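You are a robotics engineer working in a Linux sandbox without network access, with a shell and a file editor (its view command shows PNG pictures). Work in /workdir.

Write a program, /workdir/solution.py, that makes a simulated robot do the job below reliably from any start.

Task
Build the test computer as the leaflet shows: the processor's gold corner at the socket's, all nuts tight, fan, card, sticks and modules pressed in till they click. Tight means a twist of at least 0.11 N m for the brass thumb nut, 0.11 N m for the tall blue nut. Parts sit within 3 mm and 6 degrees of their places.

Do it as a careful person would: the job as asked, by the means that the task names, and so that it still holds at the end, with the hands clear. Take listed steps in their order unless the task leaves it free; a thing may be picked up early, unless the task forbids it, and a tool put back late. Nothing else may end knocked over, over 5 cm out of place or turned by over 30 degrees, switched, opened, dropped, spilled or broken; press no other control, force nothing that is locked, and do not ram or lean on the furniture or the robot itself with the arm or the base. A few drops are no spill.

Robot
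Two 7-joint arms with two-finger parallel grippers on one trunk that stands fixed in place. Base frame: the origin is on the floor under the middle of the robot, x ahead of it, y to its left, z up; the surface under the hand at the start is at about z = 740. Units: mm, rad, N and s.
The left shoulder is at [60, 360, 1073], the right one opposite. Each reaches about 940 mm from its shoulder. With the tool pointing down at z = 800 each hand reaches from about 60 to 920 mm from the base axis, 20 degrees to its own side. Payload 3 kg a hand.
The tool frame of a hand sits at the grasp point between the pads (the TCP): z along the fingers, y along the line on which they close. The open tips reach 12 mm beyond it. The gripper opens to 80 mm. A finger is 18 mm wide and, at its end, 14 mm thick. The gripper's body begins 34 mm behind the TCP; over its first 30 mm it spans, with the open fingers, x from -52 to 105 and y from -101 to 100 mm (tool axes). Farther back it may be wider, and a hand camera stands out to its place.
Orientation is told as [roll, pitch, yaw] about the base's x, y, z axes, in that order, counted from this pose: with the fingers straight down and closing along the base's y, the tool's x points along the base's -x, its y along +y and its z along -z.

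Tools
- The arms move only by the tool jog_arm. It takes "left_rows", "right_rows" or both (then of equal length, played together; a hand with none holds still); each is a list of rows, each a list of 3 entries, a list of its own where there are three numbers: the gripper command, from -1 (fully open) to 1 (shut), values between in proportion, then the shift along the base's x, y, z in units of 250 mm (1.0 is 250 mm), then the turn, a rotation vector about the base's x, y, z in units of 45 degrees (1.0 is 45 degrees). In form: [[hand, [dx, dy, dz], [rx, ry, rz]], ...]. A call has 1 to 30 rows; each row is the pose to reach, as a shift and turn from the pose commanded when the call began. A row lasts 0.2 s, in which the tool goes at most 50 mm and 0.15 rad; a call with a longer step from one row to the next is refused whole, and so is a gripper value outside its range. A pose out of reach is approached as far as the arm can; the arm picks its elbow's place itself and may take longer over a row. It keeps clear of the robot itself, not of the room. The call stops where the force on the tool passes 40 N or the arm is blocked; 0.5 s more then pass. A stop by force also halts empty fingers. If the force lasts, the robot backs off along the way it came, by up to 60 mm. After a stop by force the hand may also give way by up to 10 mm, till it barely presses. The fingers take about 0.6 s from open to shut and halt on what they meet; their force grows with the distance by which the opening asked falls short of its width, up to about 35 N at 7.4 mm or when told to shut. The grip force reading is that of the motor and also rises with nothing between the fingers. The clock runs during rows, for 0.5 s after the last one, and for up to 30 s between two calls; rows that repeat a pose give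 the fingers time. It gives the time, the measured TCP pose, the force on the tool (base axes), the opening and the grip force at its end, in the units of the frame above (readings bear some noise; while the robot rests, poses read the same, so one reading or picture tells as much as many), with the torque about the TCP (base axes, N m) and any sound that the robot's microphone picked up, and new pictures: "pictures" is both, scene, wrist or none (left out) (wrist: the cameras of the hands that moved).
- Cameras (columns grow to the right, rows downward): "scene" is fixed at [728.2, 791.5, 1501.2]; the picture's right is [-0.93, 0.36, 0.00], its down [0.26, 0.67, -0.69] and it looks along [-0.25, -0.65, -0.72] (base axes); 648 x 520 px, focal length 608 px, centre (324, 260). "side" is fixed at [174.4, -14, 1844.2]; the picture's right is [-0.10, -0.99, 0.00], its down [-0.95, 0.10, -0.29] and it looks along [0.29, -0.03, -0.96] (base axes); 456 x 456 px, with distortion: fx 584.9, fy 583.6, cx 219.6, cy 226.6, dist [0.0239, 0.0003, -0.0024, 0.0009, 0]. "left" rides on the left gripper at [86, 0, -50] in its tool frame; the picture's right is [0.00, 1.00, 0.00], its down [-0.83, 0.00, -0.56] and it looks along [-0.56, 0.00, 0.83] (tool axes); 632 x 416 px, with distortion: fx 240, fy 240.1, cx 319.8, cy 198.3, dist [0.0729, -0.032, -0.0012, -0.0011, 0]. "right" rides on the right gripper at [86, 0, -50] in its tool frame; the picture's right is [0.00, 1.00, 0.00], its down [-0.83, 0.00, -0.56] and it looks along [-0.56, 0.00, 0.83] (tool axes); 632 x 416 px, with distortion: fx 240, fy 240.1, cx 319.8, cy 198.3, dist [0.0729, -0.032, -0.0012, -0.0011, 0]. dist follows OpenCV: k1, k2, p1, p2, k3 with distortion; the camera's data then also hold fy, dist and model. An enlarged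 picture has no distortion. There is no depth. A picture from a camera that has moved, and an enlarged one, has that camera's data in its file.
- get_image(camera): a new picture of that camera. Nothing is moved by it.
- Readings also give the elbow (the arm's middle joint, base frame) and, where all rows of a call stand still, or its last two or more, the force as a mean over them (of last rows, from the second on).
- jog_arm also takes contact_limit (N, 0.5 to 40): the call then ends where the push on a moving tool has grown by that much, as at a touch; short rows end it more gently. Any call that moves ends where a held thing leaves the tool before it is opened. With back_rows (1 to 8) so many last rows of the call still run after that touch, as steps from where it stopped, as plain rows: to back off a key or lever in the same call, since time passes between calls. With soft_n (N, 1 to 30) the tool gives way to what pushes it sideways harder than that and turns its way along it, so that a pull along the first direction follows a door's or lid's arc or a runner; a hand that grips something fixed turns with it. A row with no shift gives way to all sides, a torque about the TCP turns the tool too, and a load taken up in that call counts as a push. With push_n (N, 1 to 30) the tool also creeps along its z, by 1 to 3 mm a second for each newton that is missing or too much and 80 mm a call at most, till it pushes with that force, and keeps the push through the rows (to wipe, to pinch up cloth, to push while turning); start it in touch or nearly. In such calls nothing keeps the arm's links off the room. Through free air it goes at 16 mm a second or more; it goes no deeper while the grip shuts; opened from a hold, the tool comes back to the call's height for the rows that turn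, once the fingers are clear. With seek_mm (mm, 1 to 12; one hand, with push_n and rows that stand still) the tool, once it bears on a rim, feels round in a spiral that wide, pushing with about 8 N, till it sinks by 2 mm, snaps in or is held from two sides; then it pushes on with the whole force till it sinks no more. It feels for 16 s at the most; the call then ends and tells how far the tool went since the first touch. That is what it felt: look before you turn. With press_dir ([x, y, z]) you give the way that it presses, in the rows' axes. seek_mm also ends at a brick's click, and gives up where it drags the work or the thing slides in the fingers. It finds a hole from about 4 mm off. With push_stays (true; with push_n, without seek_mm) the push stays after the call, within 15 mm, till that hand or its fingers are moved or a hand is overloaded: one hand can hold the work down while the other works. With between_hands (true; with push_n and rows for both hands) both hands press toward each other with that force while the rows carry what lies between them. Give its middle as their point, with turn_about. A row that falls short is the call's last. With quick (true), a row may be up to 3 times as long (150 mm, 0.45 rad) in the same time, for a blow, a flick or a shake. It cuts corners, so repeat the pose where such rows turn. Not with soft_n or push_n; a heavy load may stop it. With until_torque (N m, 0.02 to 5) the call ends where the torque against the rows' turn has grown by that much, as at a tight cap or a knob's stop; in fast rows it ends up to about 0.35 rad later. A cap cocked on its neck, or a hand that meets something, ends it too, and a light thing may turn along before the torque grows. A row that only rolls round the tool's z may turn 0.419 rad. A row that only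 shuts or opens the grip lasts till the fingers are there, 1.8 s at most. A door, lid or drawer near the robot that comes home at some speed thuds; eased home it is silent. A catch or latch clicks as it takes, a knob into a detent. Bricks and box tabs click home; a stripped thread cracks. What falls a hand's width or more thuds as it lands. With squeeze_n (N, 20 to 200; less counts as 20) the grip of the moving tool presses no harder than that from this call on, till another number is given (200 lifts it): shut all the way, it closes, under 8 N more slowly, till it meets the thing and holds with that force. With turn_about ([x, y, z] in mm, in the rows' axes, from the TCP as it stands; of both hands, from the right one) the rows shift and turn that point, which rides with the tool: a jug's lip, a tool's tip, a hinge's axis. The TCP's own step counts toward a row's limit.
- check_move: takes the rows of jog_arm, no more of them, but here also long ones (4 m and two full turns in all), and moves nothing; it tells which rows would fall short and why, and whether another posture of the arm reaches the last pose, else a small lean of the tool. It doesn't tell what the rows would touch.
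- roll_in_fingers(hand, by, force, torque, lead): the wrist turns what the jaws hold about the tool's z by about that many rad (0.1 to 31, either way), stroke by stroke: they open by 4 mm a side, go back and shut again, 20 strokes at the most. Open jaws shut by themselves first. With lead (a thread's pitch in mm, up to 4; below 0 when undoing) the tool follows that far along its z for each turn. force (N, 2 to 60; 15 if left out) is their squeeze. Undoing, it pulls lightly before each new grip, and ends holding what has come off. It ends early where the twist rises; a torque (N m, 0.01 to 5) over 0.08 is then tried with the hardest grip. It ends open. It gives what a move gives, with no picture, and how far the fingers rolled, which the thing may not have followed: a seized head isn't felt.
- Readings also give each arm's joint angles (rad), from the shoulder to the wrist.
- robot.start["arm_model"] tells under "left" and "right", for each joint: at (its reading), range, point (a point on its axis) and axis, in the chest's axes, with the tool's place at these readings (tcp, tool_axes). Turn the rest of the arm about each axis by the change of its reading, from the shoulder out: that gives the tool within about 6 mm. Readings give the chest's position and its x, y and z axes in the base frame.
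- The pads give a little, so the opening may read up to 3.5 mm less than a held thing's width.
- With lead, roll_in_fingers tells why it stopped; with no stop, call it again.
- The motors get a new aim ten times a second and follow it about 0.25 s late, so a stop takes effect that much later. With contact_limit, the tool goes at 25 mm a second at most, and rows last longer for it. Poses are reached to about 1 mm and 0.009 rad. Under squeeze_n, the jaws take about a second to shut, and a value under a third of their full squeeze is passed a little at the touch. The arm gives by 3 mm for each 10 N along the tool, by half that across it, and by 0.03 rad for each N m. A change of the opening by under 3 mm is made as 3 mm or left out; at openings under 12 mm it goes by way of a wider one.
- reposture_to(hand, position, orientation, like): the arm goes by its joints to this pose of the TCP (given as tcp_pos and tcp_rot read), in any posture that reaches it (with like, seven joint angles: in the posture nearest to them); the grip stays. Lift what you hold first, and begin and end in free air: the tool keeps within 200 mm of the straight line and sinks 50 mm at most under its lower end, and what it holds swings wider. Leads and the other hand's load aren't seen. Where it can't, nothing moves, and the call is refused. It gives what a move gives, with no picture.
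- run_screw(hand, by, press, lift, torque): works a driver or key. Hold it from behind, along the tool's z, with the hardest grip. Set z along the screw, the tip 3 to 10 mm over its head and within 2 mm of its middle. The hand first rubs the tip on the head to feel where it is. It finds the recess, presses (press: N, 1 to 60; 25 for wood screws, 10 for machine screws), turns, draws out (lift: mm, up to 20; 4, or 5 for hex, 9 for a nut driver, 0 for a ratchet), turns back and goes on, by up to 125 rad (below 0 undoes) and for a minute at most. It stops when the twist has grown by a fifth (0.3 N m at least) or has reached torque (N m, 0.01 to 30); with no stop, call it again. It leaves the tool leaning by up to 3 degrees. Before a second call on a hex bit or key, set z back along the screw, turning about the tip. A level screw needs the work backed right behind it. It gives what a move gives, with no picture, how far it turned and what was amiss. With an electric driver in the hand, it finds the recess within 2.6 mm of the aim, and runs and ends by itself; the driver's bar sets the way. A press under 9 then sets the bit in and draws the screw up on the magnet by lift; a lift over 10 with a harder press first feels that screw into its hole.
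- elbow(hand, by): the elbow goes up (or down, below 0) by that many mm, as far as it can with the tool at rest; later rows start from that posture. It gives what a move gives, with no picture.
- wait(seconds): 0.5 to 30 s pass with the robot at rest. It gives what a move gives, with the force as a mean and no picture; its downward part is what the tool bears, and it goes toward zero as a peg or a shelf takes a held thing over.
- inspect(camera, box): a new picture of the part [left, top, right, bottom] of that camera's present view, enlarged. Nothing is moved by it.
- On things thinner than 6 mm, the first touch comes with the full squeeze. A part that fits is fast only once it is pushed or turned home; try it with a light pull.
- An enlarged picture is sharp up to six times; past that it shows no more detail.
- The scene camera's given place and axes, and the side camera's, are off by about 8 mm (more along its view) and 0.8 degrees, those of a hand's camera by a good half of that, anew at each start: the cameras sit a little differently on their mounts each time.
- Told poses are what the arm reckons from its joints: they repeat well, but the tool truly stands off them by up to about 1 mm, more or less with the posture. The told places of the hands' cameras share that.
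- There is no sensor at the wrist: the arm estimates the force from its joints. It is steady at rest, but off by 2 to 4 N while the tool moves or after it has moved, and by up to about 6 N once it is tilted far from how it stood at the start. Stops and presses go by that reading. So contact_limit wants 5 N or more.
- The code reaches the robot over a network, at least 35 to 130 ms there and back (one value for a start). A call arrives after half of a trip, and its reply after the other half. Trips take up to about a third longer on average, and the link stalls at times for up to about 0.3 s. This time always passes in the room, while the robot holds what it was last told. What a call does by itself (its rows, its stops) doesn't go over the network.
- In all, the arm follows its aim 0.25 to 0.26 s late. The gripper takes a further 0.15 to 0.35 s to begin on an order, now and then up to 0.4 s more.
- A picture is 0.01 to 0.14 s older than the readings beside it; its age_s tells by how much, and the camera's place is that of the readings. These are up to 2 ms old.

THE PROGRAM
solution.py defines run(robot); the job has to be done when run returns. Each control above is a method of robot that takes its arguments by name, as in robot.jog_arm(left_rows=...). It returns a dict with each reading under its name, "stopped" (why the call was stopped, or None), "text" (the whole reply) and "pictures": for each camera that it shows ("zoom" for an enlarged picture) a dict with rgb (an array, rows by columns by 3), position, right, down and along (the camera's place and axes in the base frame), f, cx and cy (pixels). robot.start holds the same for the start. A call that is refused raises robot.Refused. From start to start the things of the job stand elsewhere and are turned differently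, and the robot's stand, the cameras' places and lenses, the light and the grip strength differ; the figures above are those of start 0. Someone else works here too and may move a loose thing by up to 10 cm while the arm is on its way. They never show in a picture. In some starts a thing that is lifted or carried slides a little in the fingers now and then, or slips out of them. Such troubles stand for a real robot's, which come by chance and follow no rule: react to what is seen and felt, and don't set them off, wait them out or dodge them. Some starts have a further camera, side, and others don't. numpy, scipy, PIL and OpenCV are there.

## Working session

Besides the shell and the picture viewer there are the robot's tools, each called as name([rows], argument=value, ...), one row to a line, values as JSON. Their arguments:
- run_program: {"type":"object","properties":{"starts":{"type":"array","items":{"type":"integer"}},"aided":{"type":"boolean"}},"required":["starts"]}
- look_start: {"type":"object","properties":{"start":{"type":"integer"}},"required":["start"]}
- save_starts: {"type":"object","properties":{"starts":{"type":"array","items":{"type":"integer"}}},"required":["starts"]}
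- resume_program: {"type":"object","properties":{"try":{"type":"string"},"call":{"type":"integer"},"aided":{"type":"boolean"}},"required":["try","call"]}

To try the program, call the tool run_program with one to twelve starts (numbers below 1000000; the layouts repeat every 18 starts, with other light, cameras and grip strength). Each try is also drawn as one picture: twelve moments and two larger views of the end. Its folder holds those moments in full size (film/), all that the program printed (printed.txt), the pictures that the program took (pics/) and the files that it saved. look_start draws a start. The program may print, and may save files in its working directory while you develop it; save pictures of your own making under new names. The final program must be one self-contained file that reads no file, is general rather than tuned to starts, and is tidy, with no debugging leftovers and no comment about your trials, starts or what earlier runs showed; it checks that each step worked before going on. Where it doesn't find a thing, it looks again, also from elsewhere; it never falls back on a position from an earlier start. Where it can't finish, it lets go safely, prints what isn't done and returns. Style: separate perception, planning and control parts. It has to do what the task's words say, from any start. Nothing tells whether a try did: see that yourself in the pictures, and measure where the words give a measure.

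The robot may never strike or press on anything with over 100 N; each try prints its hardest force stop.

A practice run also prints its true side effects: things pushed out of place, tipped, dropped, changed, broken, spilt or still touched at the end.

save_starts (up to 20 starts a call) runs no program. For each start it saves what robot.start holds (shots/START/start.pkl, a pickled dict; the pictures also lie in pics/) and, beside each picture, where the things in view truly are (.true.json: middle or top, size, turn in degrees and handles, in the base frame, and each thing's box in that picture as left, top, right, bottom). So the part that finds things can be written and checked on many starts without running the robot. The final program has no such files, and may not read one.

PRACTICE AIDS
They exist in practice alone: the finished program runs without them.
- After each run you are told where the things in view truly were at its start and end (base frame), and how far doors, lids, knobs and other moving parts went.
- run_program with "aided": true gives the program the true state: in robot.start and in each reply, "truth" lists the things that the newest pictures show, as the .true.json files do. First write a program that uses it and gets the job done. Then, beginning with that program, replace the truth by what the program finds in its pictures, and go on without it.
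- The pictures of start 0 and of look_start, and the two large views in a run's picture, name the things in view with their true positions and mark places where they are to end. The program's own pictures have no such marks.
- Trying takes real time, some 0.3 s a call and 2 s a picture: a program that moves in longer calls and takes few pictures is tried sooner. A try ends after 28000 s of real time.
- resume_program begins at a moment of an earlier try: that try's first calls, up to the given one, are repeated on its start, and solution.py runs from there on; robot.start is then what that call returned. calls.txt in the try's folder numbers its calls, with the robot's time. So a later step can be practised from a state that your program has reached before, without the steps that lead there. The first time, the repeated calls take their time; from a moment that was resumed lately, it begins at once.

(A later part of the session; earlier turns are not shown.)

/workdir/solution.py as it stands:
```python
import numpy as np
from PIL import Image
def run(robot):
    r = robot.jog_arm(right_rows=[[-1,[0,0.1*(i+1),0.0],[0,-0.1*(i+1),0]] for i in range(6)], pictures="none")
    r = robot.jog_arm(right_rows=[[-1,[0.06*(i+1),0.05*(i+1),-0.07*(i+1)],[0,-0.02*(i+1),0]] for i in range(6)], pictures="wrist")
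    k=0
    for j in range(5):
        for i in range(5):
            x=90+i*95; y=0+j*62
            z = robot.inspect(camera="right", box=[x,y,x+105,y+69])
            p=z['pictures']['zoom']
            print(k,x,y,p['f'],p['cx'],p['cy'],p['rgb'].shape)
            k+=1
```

View /workdir/v/leaf0.png

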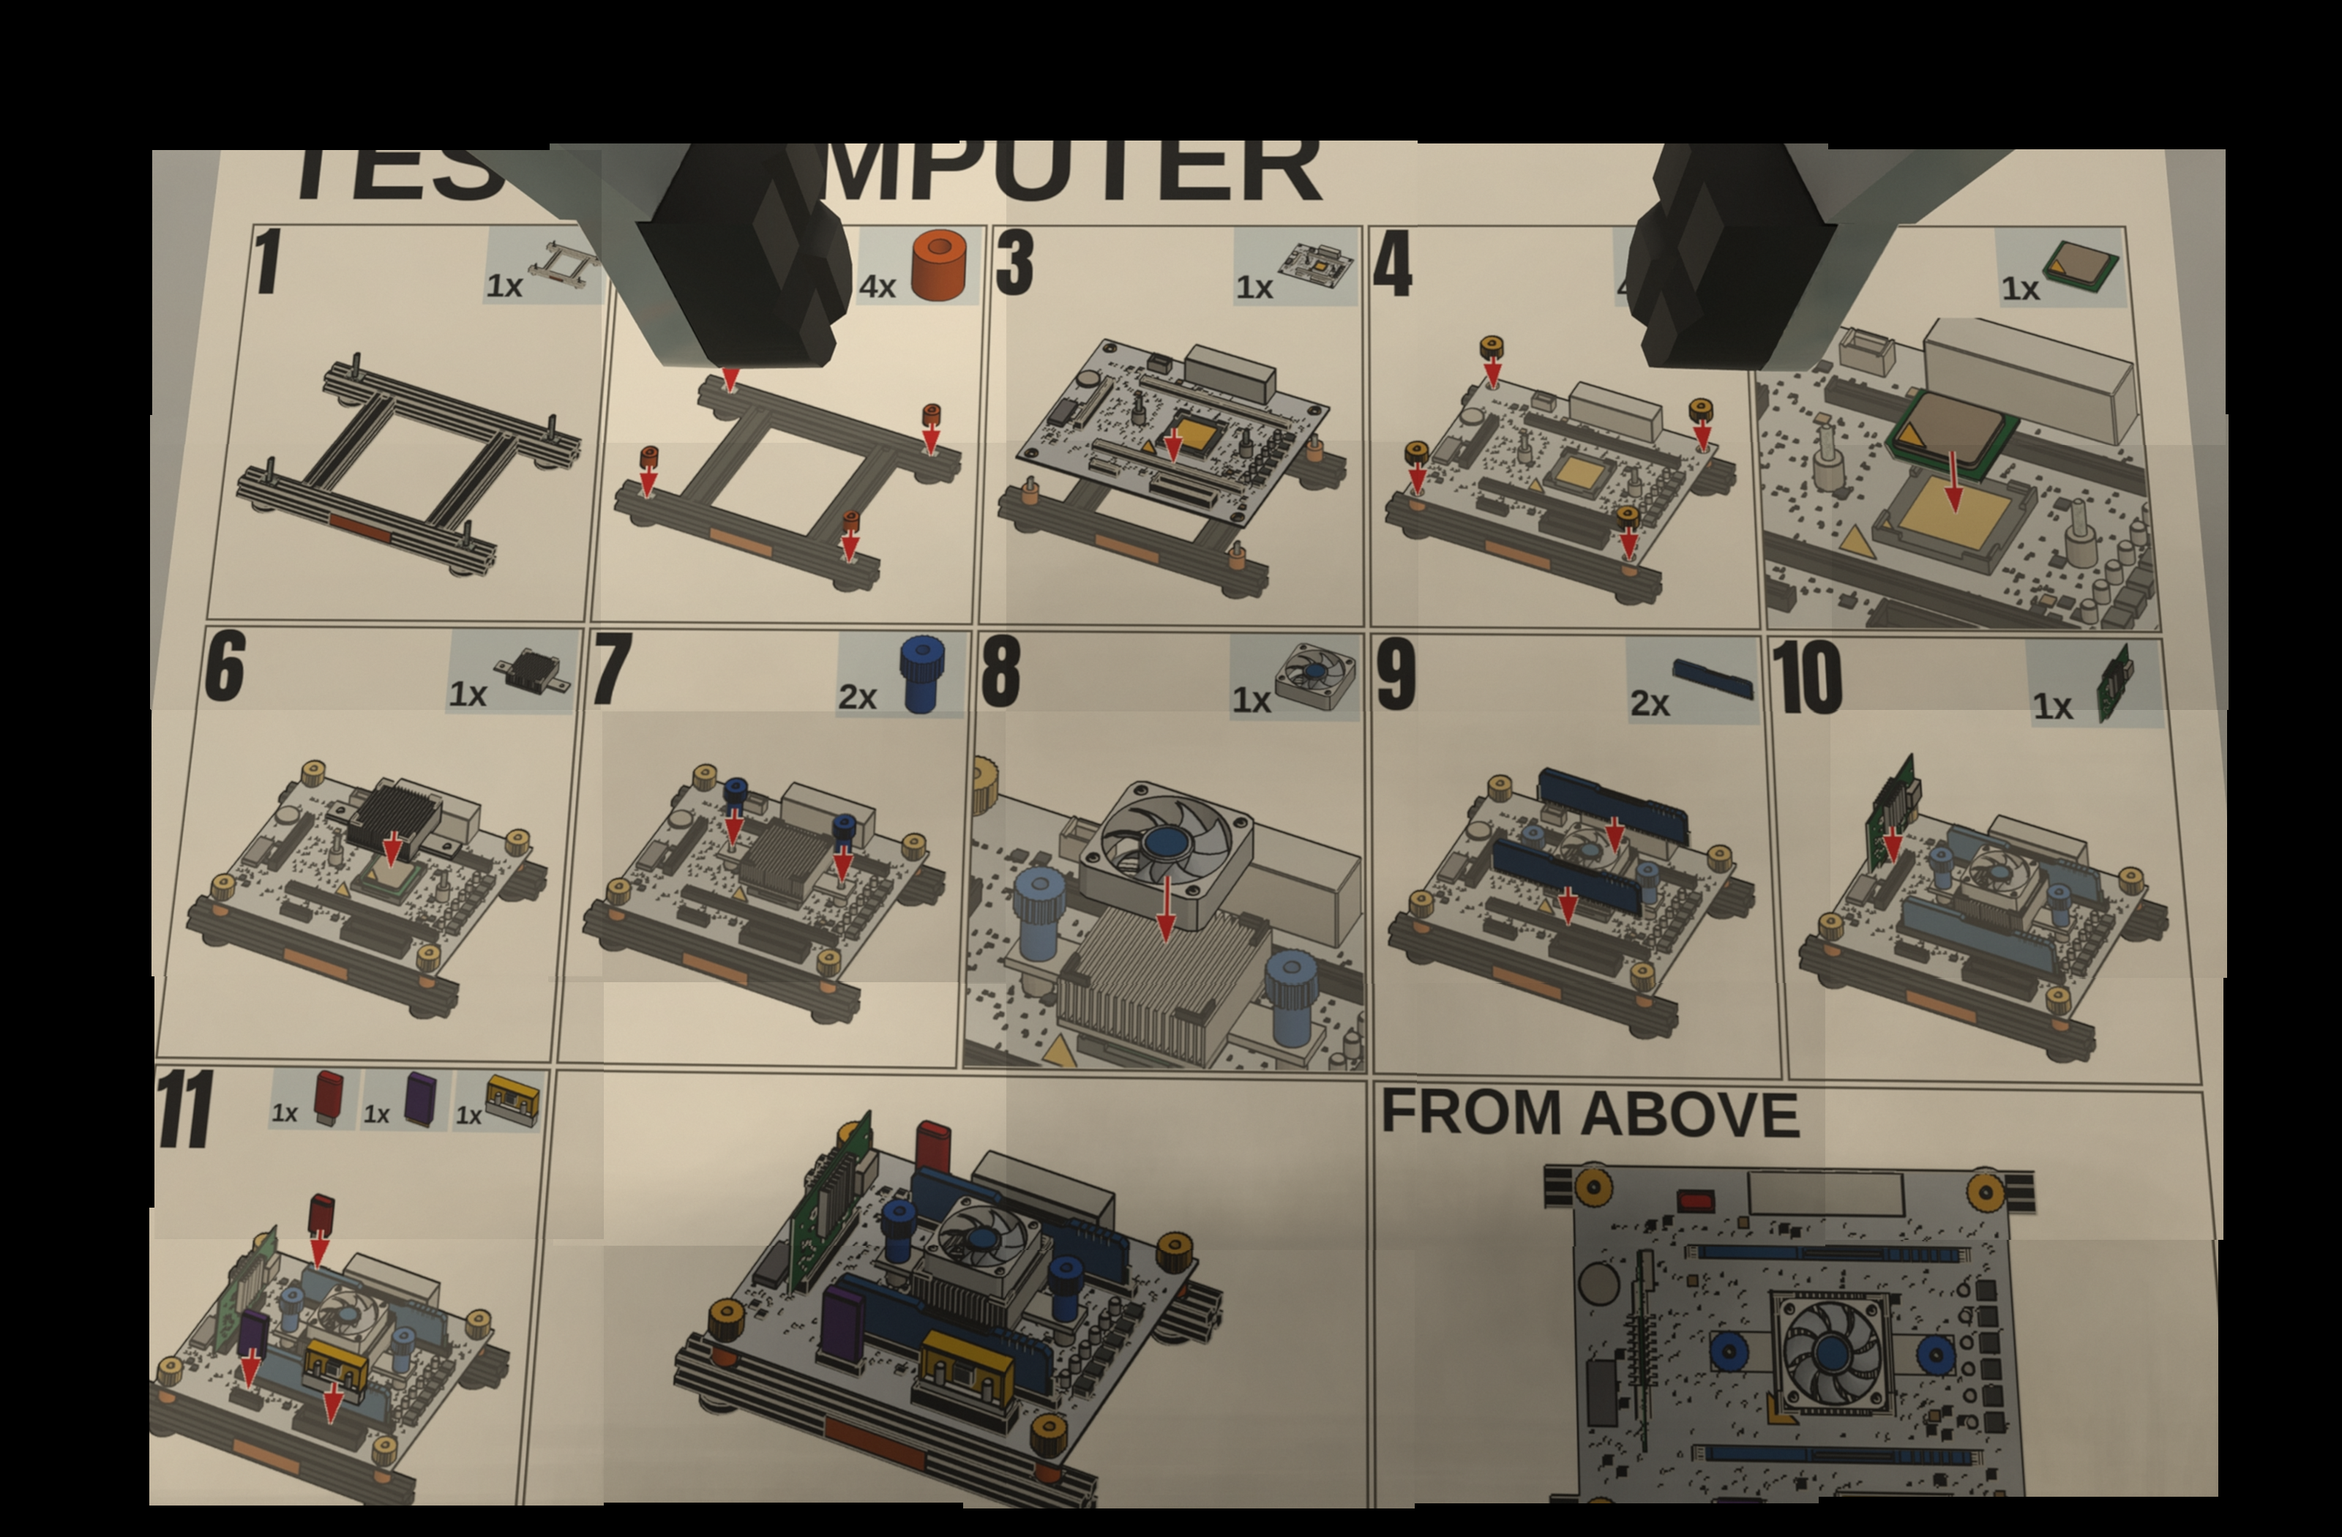

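```bash
cd /workdir; df -h . ; mkdir -p src dev; cat > dev/base0.py <<'EOF'
import numpy as np, pickle, time, os
from scipy.spatial.transform import Rotation as Rot
R0=np.diag([-1.,1,-1])
def rot(yaw=0,pitch=0,roll=0):
    return Rot.from_euler('ZYX',[yaw,pitch,roll],degrees=True).as_matrix()@R0
class A:
    def __init__(s,robot):
        s.r=robot; s.last=robot.start; s.g={'left':-1,'right':-1}; s.log=[]
    def pose(s,h):
        return np.array(s.last[h+'_tcp_pos']),Rot.from_euler('xyz',s.last[h+'_tcp_rot']).as_matrix()@R0
    def move(s,h,p=None,R=None,g=None,step=40,astep=0.12,extra=0,**kw):
        for it in range(5):
            p0,Ra=s.pose(h)
            d=(np.array(p,float)-p0) if p is not None else np.zeros(3)
            w=Rot.from_matrix(R@Ra.T).as_rotvec() if R is not None else np.zeros(3)
            n=max(1,int(np.ceil(max(np.linalg.norm(d)/step,np.linalg.norm(w)/astep))))
            if g is not None: s.g[h]=g
            rows=[[s.g[h],list(d*(i+1)/n/250),list(w*(i+1)/n/(np.pi/4))] for i in range(min(n,30-extra))]
            rows+=[rows[-1]]*extra
            s.last=s.r.jog_arm(**{h+'_rows':rows},pictures='none',**kw)
            if n<=30-extra or s.last['stopped']: break
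        if s.last['stopped']: print('STOP',s.last['stopped'])
        return s.last
    def shot(s,h,box=None,tag=''):
        r=s.r.get_image(camera=h) if box is None else s.r.inspect(camera=h,box=[int(round(v)) for v in box])
        p=dict(r['pictures'][h if box is None else 'zoom'])
        p['tag']=tag; p['cam']=h; p['zoom']=box is not None
        if h in s.g:
            p['tcp'],p['R']=s.pose(h); p['q']=s.last[h+'_joint angles']; p['w']=s.last[h+'_grip_width']
        p['truth']=r.get('truth')
        s.log.append(p); return p
    def look(s,h,target,dist,yaw=0,tilt=0,**kw):
        R=rot(yaw,34.1-tilt)
        c=np.array(target,float)-dist*(R@np.array([-0.56,0,0.828]))
        return s.move(h,c-R@np.array([86,0,-50.]),R,**kw)
    def zoom(s,h,P,size,tag=''):
        p,R=s.pose(h); c=p+R@np.array([86,0,-50.]); v=R.T@(np.array(P,float)-c)
        z=v@[-0.56,0,0.828]; u=319.8+240*v[1]/z; w=198.3+240*(v@[-0.828,0,-0.56])/z
        hw=max(52.7,240*size/2/z); hh=hw*416/632
        u=np.clip(u,hw,632-hw); w=np.clip(w,hh,416-hh)
        return s.shot(h,[u-hw,w-hh,u+hw,w+hh],tag)
    def save(s,name='log.pkl'):
        pickle.dump(s.log,open(name,'wb'))
EOF
cat > dev/e1.py <<'EOF'
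def run(robot):
    a=A(robot); t0=time.time()
    print(os.getcwd(), os.path.exists('/workdir/dev'), os.cpu_count())
    a.look('right',[630,-270,745],260); a.shot('right',tag='tray')
    print(a.last['text'])
    a.zoom('right',[630,-270,745],420,'tray')
    a.look('right',[620,20,760],260); a.shot('right',tag='frame')
    a.zoom('right',[620,20,760],360,'frame')
    a.move('right',[500,-250,1000],rot())
    a.look('left',[594,414,770],220,yaw=-50); a.shot('left',tag='board')
    a.zoom('left',[594,414,770],300,'board')
    print(time.time()-t0, a.last['time_s'])
    a.save()
EOF
cat dev/base0.py dev/e1.py > solution.py
```

```text
Filesystem      Size  Used Avail Use% Mounted on
/dev/vda        252G  1.5G   80G   2% /
```

run_program(starts=[0], aided=true)

```text
start 0: the program ran to its end; ended at 10 s after 10 calls; force stops 0; side effects: none; picture: runs/004_start0/film.png
truly, at the start (base frame, mm): small mainboard middle [594.0, 414.0, 769.0], turned 40.0 degrees; orange board spacer middle [519.0, 255.0, 747.0], turned 14.0 degrees; orange board spacer middle [687.0, 189.0, 747.0], turned -91.0 degrees; orange board spacer middle [483.0, 198.0, 747.0], turned 45.0 degrees; small processor middle [573.0, -160.0, 757.0], turned -90.0 degrees; heat sink middle [474.0, -277.0, 755.0], turned -102.0 degrees; brass thumb nut middle [549.0, 182.0, 747.0], turned 173.0 degrees; brass thumb nut middle [439.0, 43.0, 747.0], turned -76.0 degrees; brass thumb nut middle [458.0, 104.0, 747.0], turned 125.0 degrees; brass thumb nut middle [499.0, 10.0, 747.0], turned 23.0 degrees; tall blue nut middle [430.0, -81.0, 749.0], turned -16.0 degrees; tall blue nut middle [448.0, -34.0, 749.0], turned -148.0 degrees; white sink fan middle [564.0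, -283.0, 752.0], turned 117.0 degrees; blue memory stick middle [717.0, -285.0, 762.0], turned -90.0 degrees; blue memory stick middle [675.0, -285.0, 762.0], turned -90.0 degrees; green network card middle [675.0, -152.0, 776.0], turned -90.0 degrees
truly, at the end (base frame, mm): small mainboard middle [594.0, 414.0, 769.0], turned 40.0 degrees; orange board spacer middle [519.0, 255.0, 747.0], turned 14.0 degrees; orange board spacer middle [687.0, 189.0, 747.0], turned -91.0 degrees; orange board spacer middle [483.0, 198.0, 747.0], turned 45.0 degrees; small processor middle [573.0, -160.0, 757.0], turned -90.0 degrees; heat sink middle [474.0, -277.0, 755.0], turned -102.0 degrees; brass thumb nut middle [549.0, 182.0, 747.0], turned 173.0 degrees; brass thumb nut middle [439.0, 43.0, 747.0], turned -76.0 degrees; brass thumb nut middle [458.0, 104.0, 747.0], turned 125.0 degrees; brass thumb nut middle [499.0, 10.0, 747.0], turned 23.0 degrees; tall blue nut middle [430.0, -81.0, 749.0], turned -16.0 degrees; tall blue nut middle [448.0, -34.0, 749.0], turned -148.0 degrees; white sink fan middle [564.0, -283.0, 752.0], turned 117.0 degrees; blue memory stick middle [717.0, -285.0, 762.0], turned -90.0 degrees; blue memory stick middle [675.0, -285.0, 762.0], turned -90.0 degrees; green network card middle [675.0, -152.0, 776.0], turned -90.0 degrees
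/workdir/runs/004_start0 True 2
time_s: 1.7
left_tcp_pos: [459.4, 302.1, 1014.5]
left_tcp_rot: [0.0, 0.0, 0.0]
left_ft_force: [0.8, 1.4, -0.8]
left_wrist_torque: [-0.16, 0.13, 0.01]
left_grip_width: 80.0
left_grip_force: 0.0
left_joint angles: [0.068, -0.367, 0.075, 2.613, 0.035, 0.895, 0.119]
left_elbow: [23.1, 356.1, 1398.0]
right_tcp_pos: [672.9, -270.0, 915.1]
right_tcp_rot: [-0.003, 0.597, 0.0]
right_ft_force: [1.0, -1.4, 2.0]
right_wrist_torque: [-0.05, -0.28, -0.15]
right_grip_width: 80.0
right_grip_force: 0.1
right_joint angles: [0.091, 0.789, 0.047, 1.258, 0.038, 1.688, 0.126]
right_elbow: [341.0, -329.9, 1236.9]
right joints allow a turn about the tool's z of: [2.094, -4.189]
chest position: [0.5, -0.0, 1072.9]
chest axes: [[1.0, 0.0, -0.0002], [0.0, 1.0, 0.0001], [0.0002, -0.0001, 1.0]]
9.024188041687012 10.0
```

```bash
cd /workdir; cat > dev/mont.py <<'EOF'
import sys,cv2,numpy as np
# mont.py out cols scale files...
out=sys.argv[1]; cols=int(sys.argv[2]); sc=float(sys.argv[3]); fs=sys.argv[4:]
ims=[cv2.imread(f) for f in fs]
h=max(i.shape[0] for i in ims); w=max(i.shape[1] for i in ims)
H,W=int(h*sc),int(w*sc)
rows=(len(ims)+cols-1)//cols
o=np.zeros((rows*H,cols*W,3),np.uint8)
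for k,(i,f) in enumerate(zip(ims,fs)):
    i=cv2.resize(i,None,fx=sc,fy=sc,interpolation=cv2.INTER_CUBIC if sc>=1 else cv2.INTER_AREA)[:H,:W]
    cv2.putText(i,f.split('/')[-1][:-4],(3,14),0,0.5,(0,255,255),1)
    o[(k//cols)*H:(k//cols)*H+i.shape[0],(k%cols)*W:(k%cols)*W+i.shape[1]]=i
cv2.imwrite(out,o)
EOF
ls runs/004_start0 runs/004_start0/pics; python3 dev/mont.py v/m.png 2 1.5 runs/004_start0/pics/00[1-6]*.png
```

```text
runs/004_start0:
calls.txt
film
film.png
log.pkl
pics
printed.txt
solution.py

runs/004_start0/pics:
000_left.json
000_left.png
000_right.json
000_right.png
000_scene.json
000_scene.png
000_side.json
000_side.png
002_right.json
002_right.png
003_zoom.json
003_zoom.png
005_right.json
005_right.png
006_zoom.json
006_zoom.png
010_left.json
010_left.png
011_zoom.json
011_zoom.png
```

View /workdir/v/m.png

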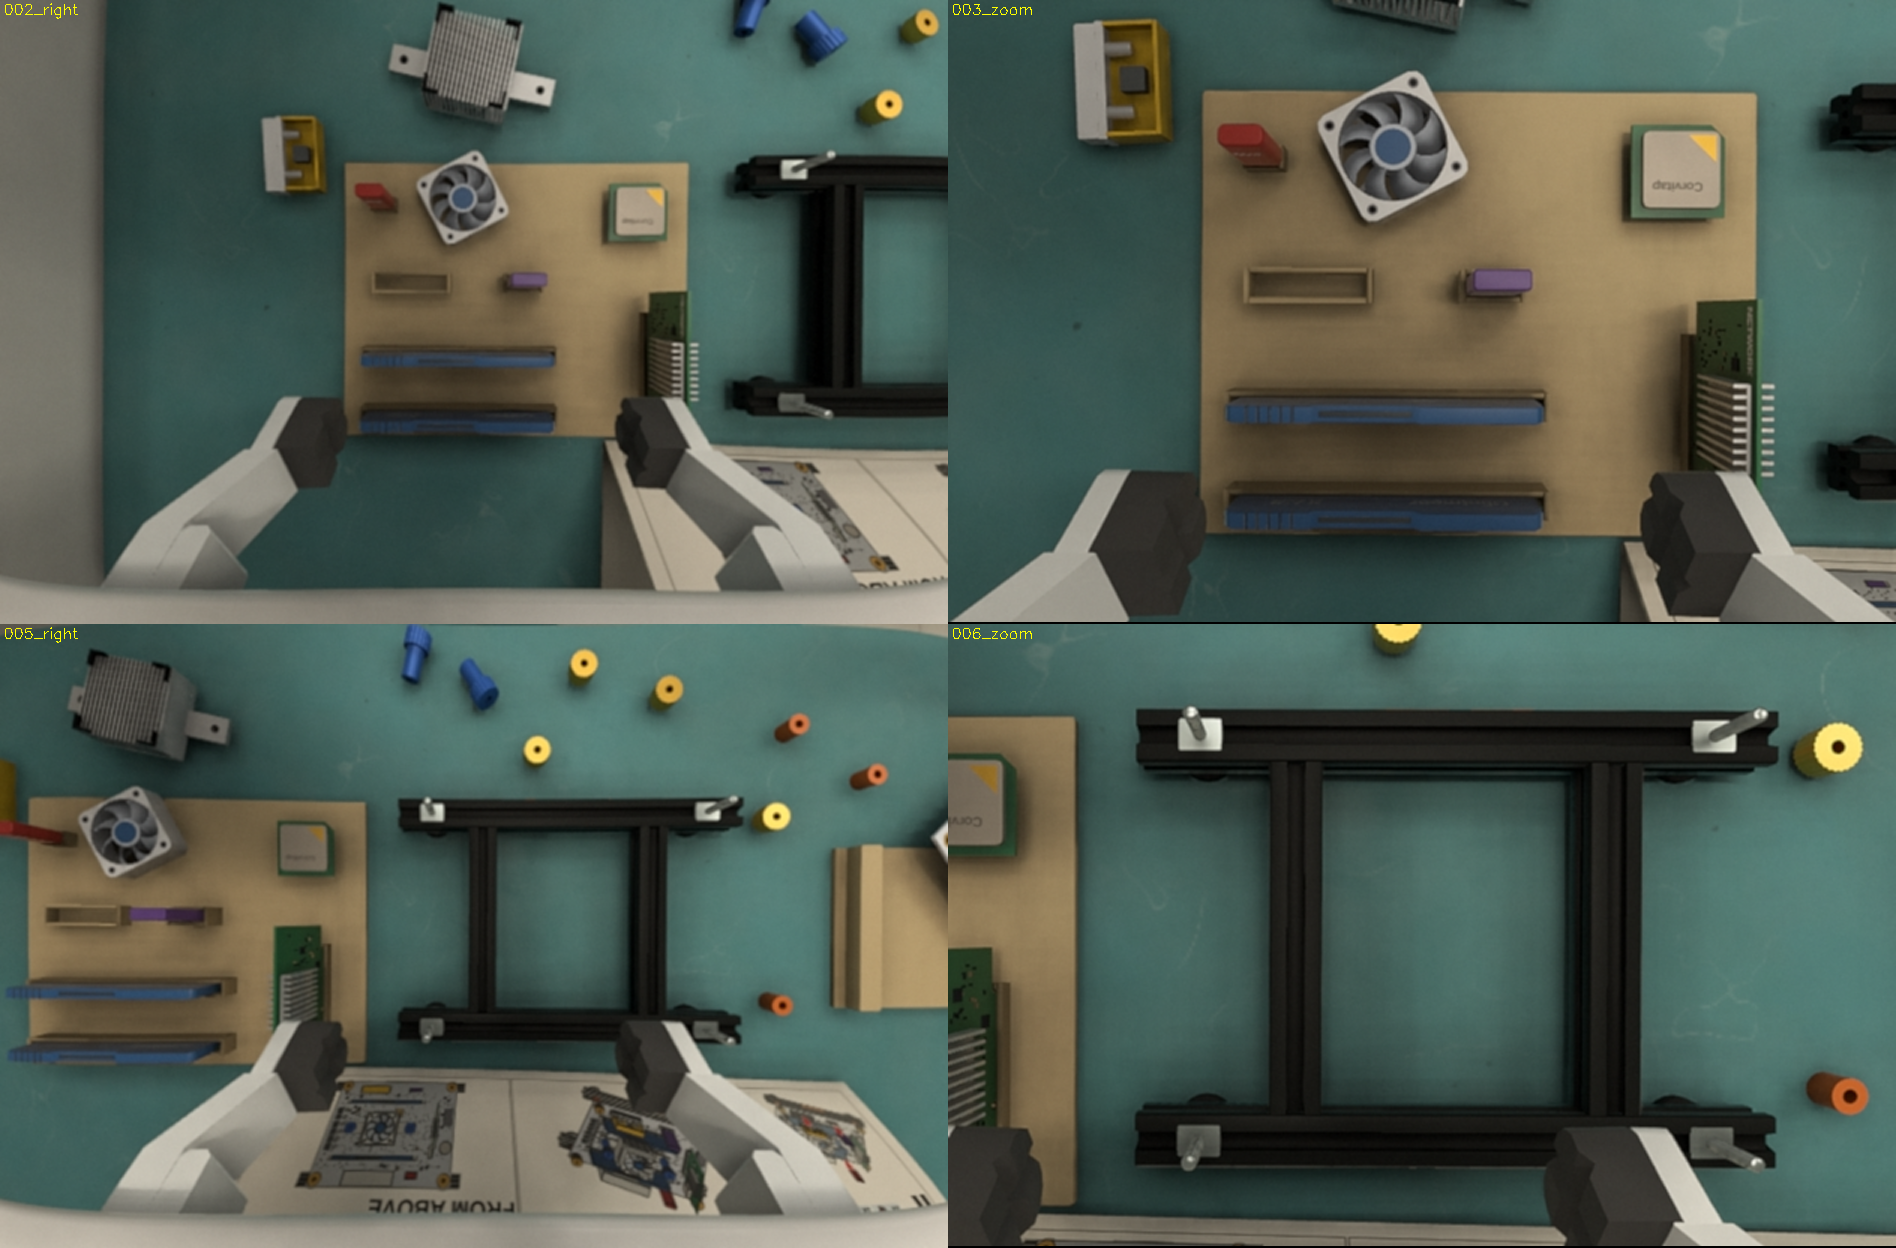

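```bash
cd /workdir; cat > dev/e2.py <<'EOF'
def run(robot):
    a=A(robot)
    c=np.array([594,414,765.]); yaw=np.radians(40); ex=np.array([np.cos(yaw),np.sin(yaw),0]); ey=np.array([-np.sin(yaw),np.cos(yaw),0])
    a.look('left',c,220,yaw=-50); a.zoom('left',c,300,'board')
    for sx in(-1,1):
        for sy in(-1,1):
            P=c+sx*55*ex+sy*45*ey
            a.look('left',P,190,yaw=-50); a.zoom('left',P,150,'boardq')
    for yw in (-50,40,-140,100):
        a.look('left',c,230,yaw=yw,tilt=45); a.zoom('left',c,280,'boardobl')
    a.move('left',[450,400,1000],rot())
    for name,P,s in [('sink',[474,-277,755],140),('fan',[564,-283,752],100),('cpu',[573,-160,757],80),('red',[562,-347,765],80),('purple',[623,-240,765],80),('yellow',[545,-402,750],90),('card',[675,-152,776],130),('stick',[675,-285,762],160),('blue',[440,-57,749],100),('brass',[458,104,747],50)]:
        a.look('right',P,190); a.zoom('right',P,s,name)
        a.look('right',P,190,tilt=55); a.zoom('right',P,s,name)
        a.look('right',P,210,tilt=55,yaw=90); a.zoom('right',P,s,name)
        a.move('right',a.pose('right')[0]+[0,0,60])
    a.save()
EOF
cat dev/base0.py dev/e2.py > solution.py
```

```text
(no output)
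```

run_program(starts=[0], aided=true)

```text
start 0: the program ran to its end; ended at 108 s after 89 calls; force stops 0; side effects: none; picture: runs/005_start0/film.png
truly, at the start (base frame, mm): small mainboard middle [594.0, 414.0, 769.0], turned 40.0 degrees; orange board spacer middle [519.0, 255.0, 747.0], turned 14.0 degrees; orange board spacer middle [687.0, 189.0, 747.0], turned -91.0 degrees; orange board spacer middle [483.0, 198.0, 747.0], turned 45.0 degrees; small processor middle [573.0, -160.0, 757.0], turned -90.0 degrees; heat sink middle [474.0, -277.0, 755.0], turned -102.0 degrees; brass thumb nut middle [549.0, 182.0, 747.0], turned 173.0 degrees; brass thumb nut middle [439.0, 43.0, 747.0], turned -76.0 degrees; brass thumb nut middle [458.0, 104.0, 747.0], turned 125.0 degrees; brass thumb nut middle [499.0, 10.0, 747.0], turned 23.0 degrees; tall blue nut middle [430.0, -81.0, 749.0], turned -16.0 degrees; tall blue nut middle [448.0, -34.0, 749.0], turned -148.0 degrees; white sink fan middle [564.0, -283.0, 752.0], turned 117.0 degrees; blue memory stick middle [717.0, -285.0, 762.0], turned -90.0 degrees; blue memory stick middle [675.0, -285.0, 762.0], turned -90.0 degrees; green network card middle [675.0, -152.0, 776.0], turned -90.0 degrees
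truly, at the end (base frame, mm): small mainboard middle [594.0, 414.0, 769.0], turned 40.0 degrees; orange board spacer middle [519.0, 255.0, 747.0], turned 14.0 degrees; orange board spacer middle [687.0, 189.0, 747.0], turned -91.0 degrees; orange board spacer middle [483.0, 198.0, 747.0], turned 45.0 degrees; small processor middle [573.0, -160.0, 757.0], turned -90.0 degrees; heat sink middle [474.0, -277.0, 755.0], turned -102.0 degrees; brass thumb nut middle [549.0, 182.0, 747.0], turned 173.0 degrees; brass thumb nut middle [439.0, 43.0, 747.0], turned -76.0 degrees; brass thumb nut middle [458.0, 104.0, 747.0], turned 125.0 degrees; brass thumb nut middle [499.0, 10.0, 747.0], turned 23.0 degrees; tall blue nut middle [430.0, -81.0, 749.0], turned -16.0 degrees; tall blue nut middle [448.0, -34.0, 749.0], turned -148.0 degrees; white sink fan middle [564.0, -283.0, 752.0], turned 117.0 degrees; blue memory stick middle [717.0, -285.0, 762.0], turned -90.0 degrees; blue memory stick middle [675.0, -285.0, 762.0], turned -90.0 degrees; green network card middle [675.0, -152.0, 776.0], turned -90.0 degrees
STOP stopped in row 1 (right hand): the arm was blocked (forearm on something outside); the commanded pose is now the measured one
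STOP stopped in row 7 (right hand): the arm was blocked (forearm on something outside); the commanded pose is now the measured one
STOP stopped in row 2 (right hand): the arm was blocked; the commanded pose is now the measured one
STOP stopped in row 9 (right hand): the arm was blocked (forearm on something outside); the commanded pose is now the measured one
STOP stopped in row 2 (right hand): the arm was blocked (forearm on something outside); the commanded pose is now the measured one
STOP stopped in row 3 (right hand): the arm was blocked (forearm on something outside); the commanded pose is now the measured one
STOP stopped in row 4 (right hand): the arm was blocked (forearm on something outside); the commanded pose is now the measured one
STOP stopped in row 2 (right hand): the arm was blocked; the commanded pose is now the measured one
STOP stopped in row 2 (right hand): the arm was blocked (forearm on something outside); the commanded pose is now the measured one
STOP stopped in row 5 (right hand): the arm was blocked (forearm on something outside); the commanded pose is now the measured one
STOP stopped in row 3 (right hand): the arm was blocked (forearm on something outside); the commanded pose is now the measured one
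STOP stopped in row 5 (right hand): the arm was blocked (forearm on something outside); the commanded pose is now the measured one
STOP stopped in row 2 (right hand): the arm was blocked (forearm on something outside); the commanded pose is now the measured one
STOP stopped in row 1 (right hand): the arm was blocked (forearm on something outside); the commanded pose is now the measured one
STOP stopped in row 1 (right hand): the arm was blocked (forearm on something outside); the commanded pose is now the measured one
STOP stopped in row 7 (right hand): the arm was blocked (forearm on something outside); the commanded pose is now the measured one
STOP stopped in row 4 (right hand): the arm was blocked (forearm on something outside); the commanded pose is now the measured one
STOP stopped in row 13 (right hand): the arm was blocked (forearm on something outside); the commanded pose is now the measured one
STOP stopped in row 2 (right hand): the arm was blocked (forearm on something outside); the commanded pose is now the measured one
```

```bash
cd /workdir; ls runs/005_start0/pics/*.png | wc -l; python3 dev/mont.py v/m.png 3 1.05 $(ls runs/005_start0/pics/*zoom.png | head -9); cat runs/005_start0/calls.txt | tr '\n' ';'
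```

```text
43
1 2.5 s jog_arm;2 2.6 s inspect;3 3.6 s jog_arm;4 3.6 s inspect;5 4.8 s jog_arm;6 4.8 s inspect;7 6.2 s jog_arm;8 6.2 s inspect;9 7.4 s jog_arm;10 7.4 s inspect;11 9.4 s jog_arm;12 9.4 s inspect;13 12.8 s jog_arm;14 12.8 s inspect;15 18.8 s jog_arm;16 18.9 s inspect;17 23.3 s jog_arm;18 23.4 s inspect;19 24.1 s jog_arm;20 26.1 s jog_arm;21 26.1 s inspect;22 29.2 s jog_arm;23 29.2 s inspect;24 32.0 s jog_arm;25 32.1 s inspect;26 34.4 s jog_arm;27 36.8 s jog_arm;28 36.8 s inspect;29 39.2 s jog_arm;30 39.2 s inspect;31 41.4 s jog_arm;32 41.4 s inspect;33 42.2 s jog_arm;34 44.8 s jog_arm;35 44.8 s inspect;36 47.0 s jog_arm;37 47.0 s inspect;38 50.1 s jog_arm;39 50.1 s inspect;40 51.5 s jog_arm;41 53.4 s jog_arm;42 53.4 s inspect;43 55.5 s jog_arm;44 55.5 s inspect;45 57.6 s jog_arm;46 57.6 s inspect;47 59.0 s jog_arm;48 59.8 s jog_arm;49 59.9 s inspect;50 61.3 s jog_arm;51 61.3 s inspect;52 63.5 s jog_arm;53 63.6 s inspect;54 64.6 s jog_arm;55 66.5 s jog_arm;56 66.5 s inspect;57 68.7 s jog_arm;58 68.8 s inspect;59 70.1 s jog_arm;60 70.1 s inspect;61 71.0 s jog_arm;62 72.6 s jog_arm;63 72.7 s inspect;64 74.9 s jog_arm;65 74.9 s inspect;66 77.6 s jog_arm;67 77.7 s inspect;68 78.6 s jog_arm;69 81.3 s jog_arm;70 81.4 s inspect;71 83.8 s jog_arm;72 83.8 s inspect;73 85.8 s jog_arm;74 85.9 s inspect;75 86.8 s jog_arm;76 89.9 s jog_arm;77 90.0 s inspect;78 93.1 s jog_arm;79 93.1 s inspect;80 97.0 s jog_arm;81 97.0 s inspect;82 98.0 s jog_arm;83 101.1 s jog_arm;84 101.2 s inspect;85 103.7 s jog_arm;86 103.8 s inspect;87 107.1 s jog_arm;88 107.2 s inspect;89 108.1 s jog_arm;
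```

View /workdir/v/m.png

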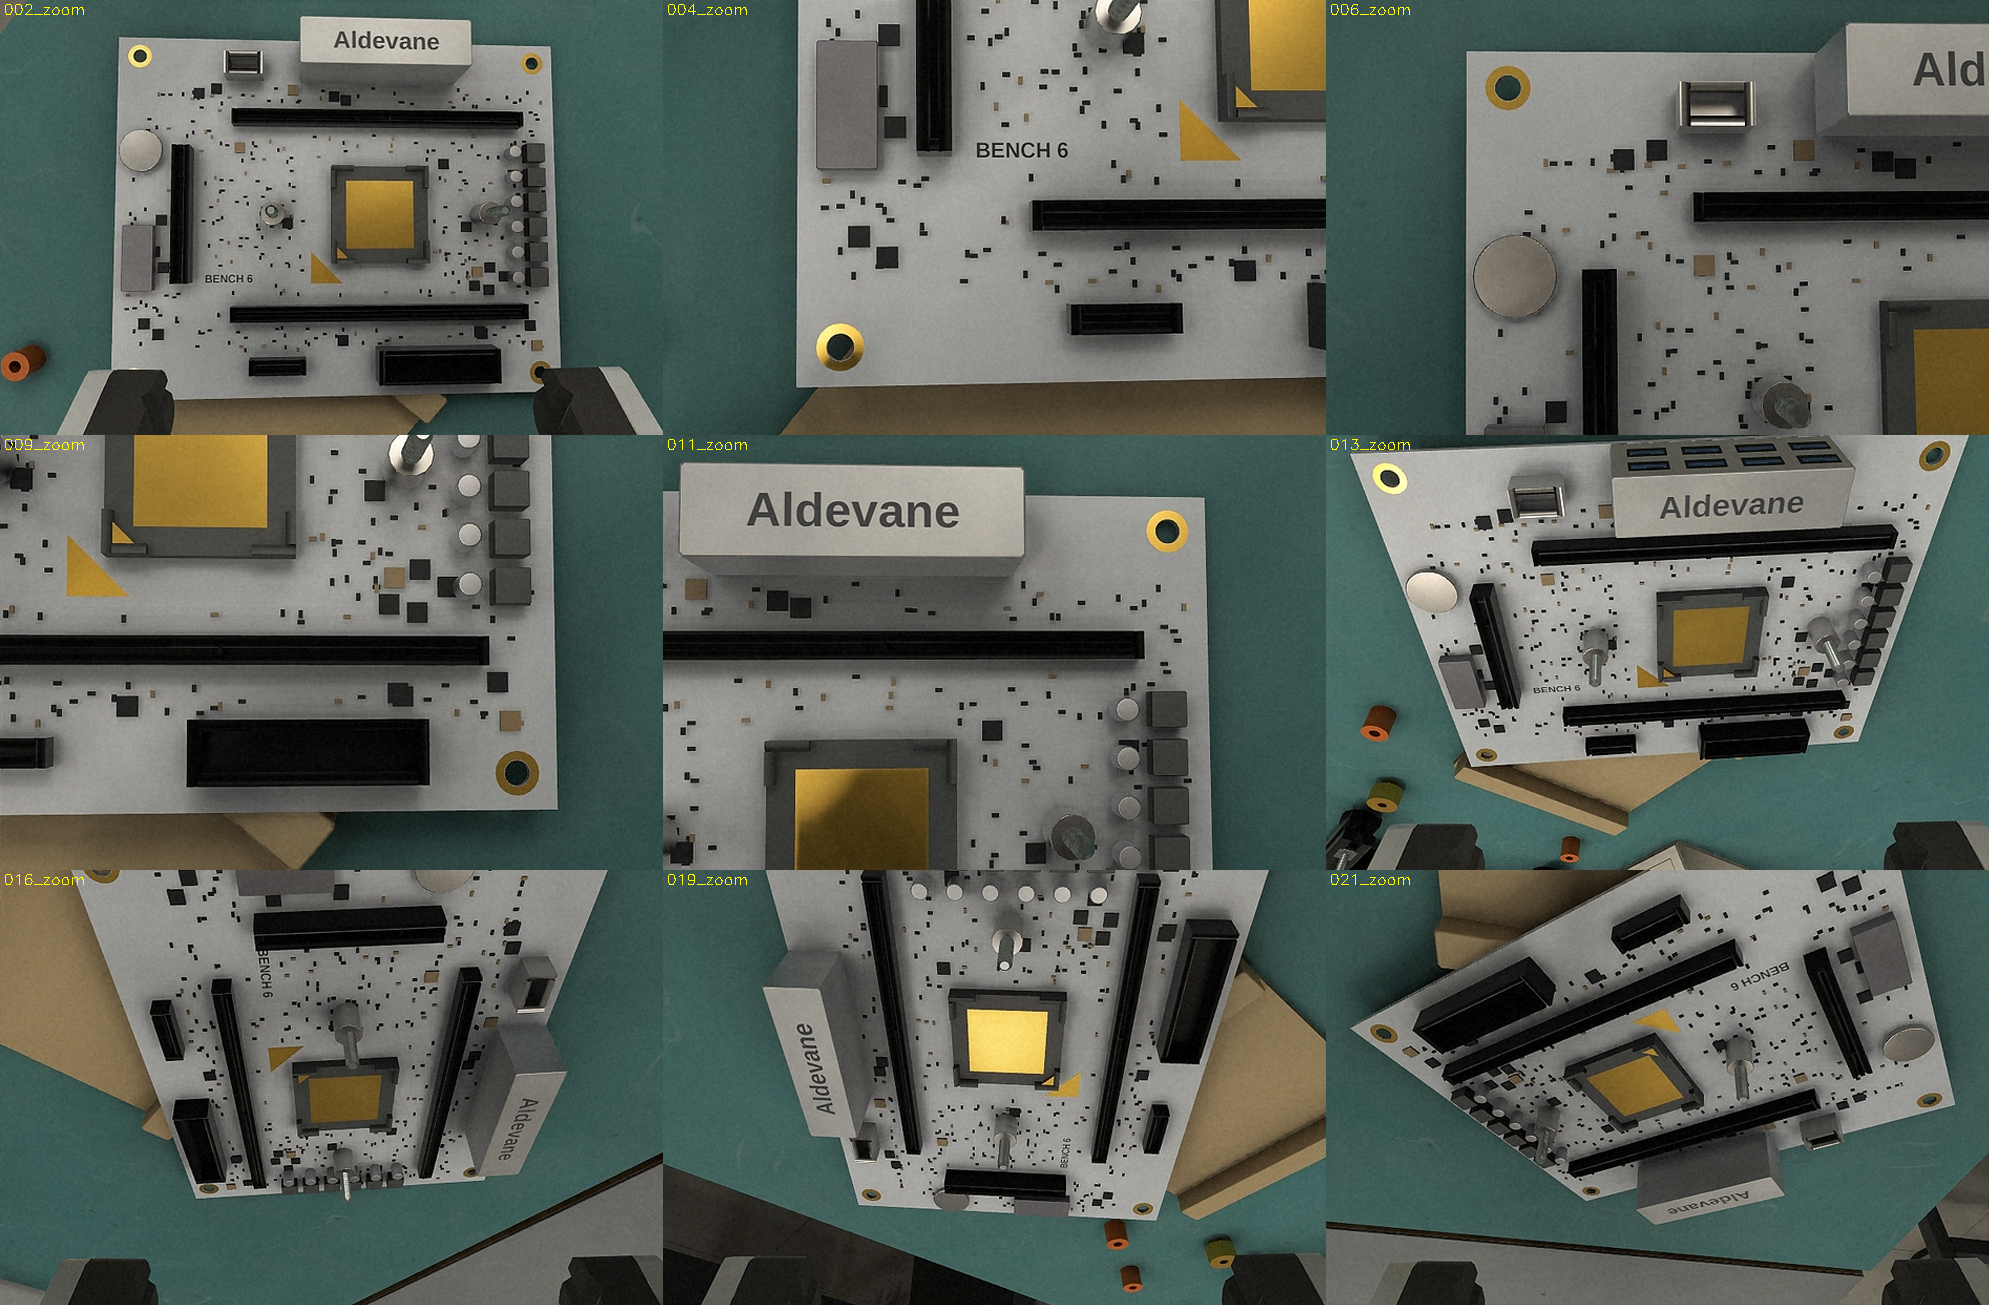

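```bash
cd /workdir; python3 dev/mont.py v/m.png 4 0.8 $(ls runs/005_start0/pics/*zoom.png | tail -30 | head -16);  python3 dev/mont.py v/m2.png 4 0.8 $(ls runs/005_start0/pics/*zoom.png | tail -14)
```

```text
(no output)
```

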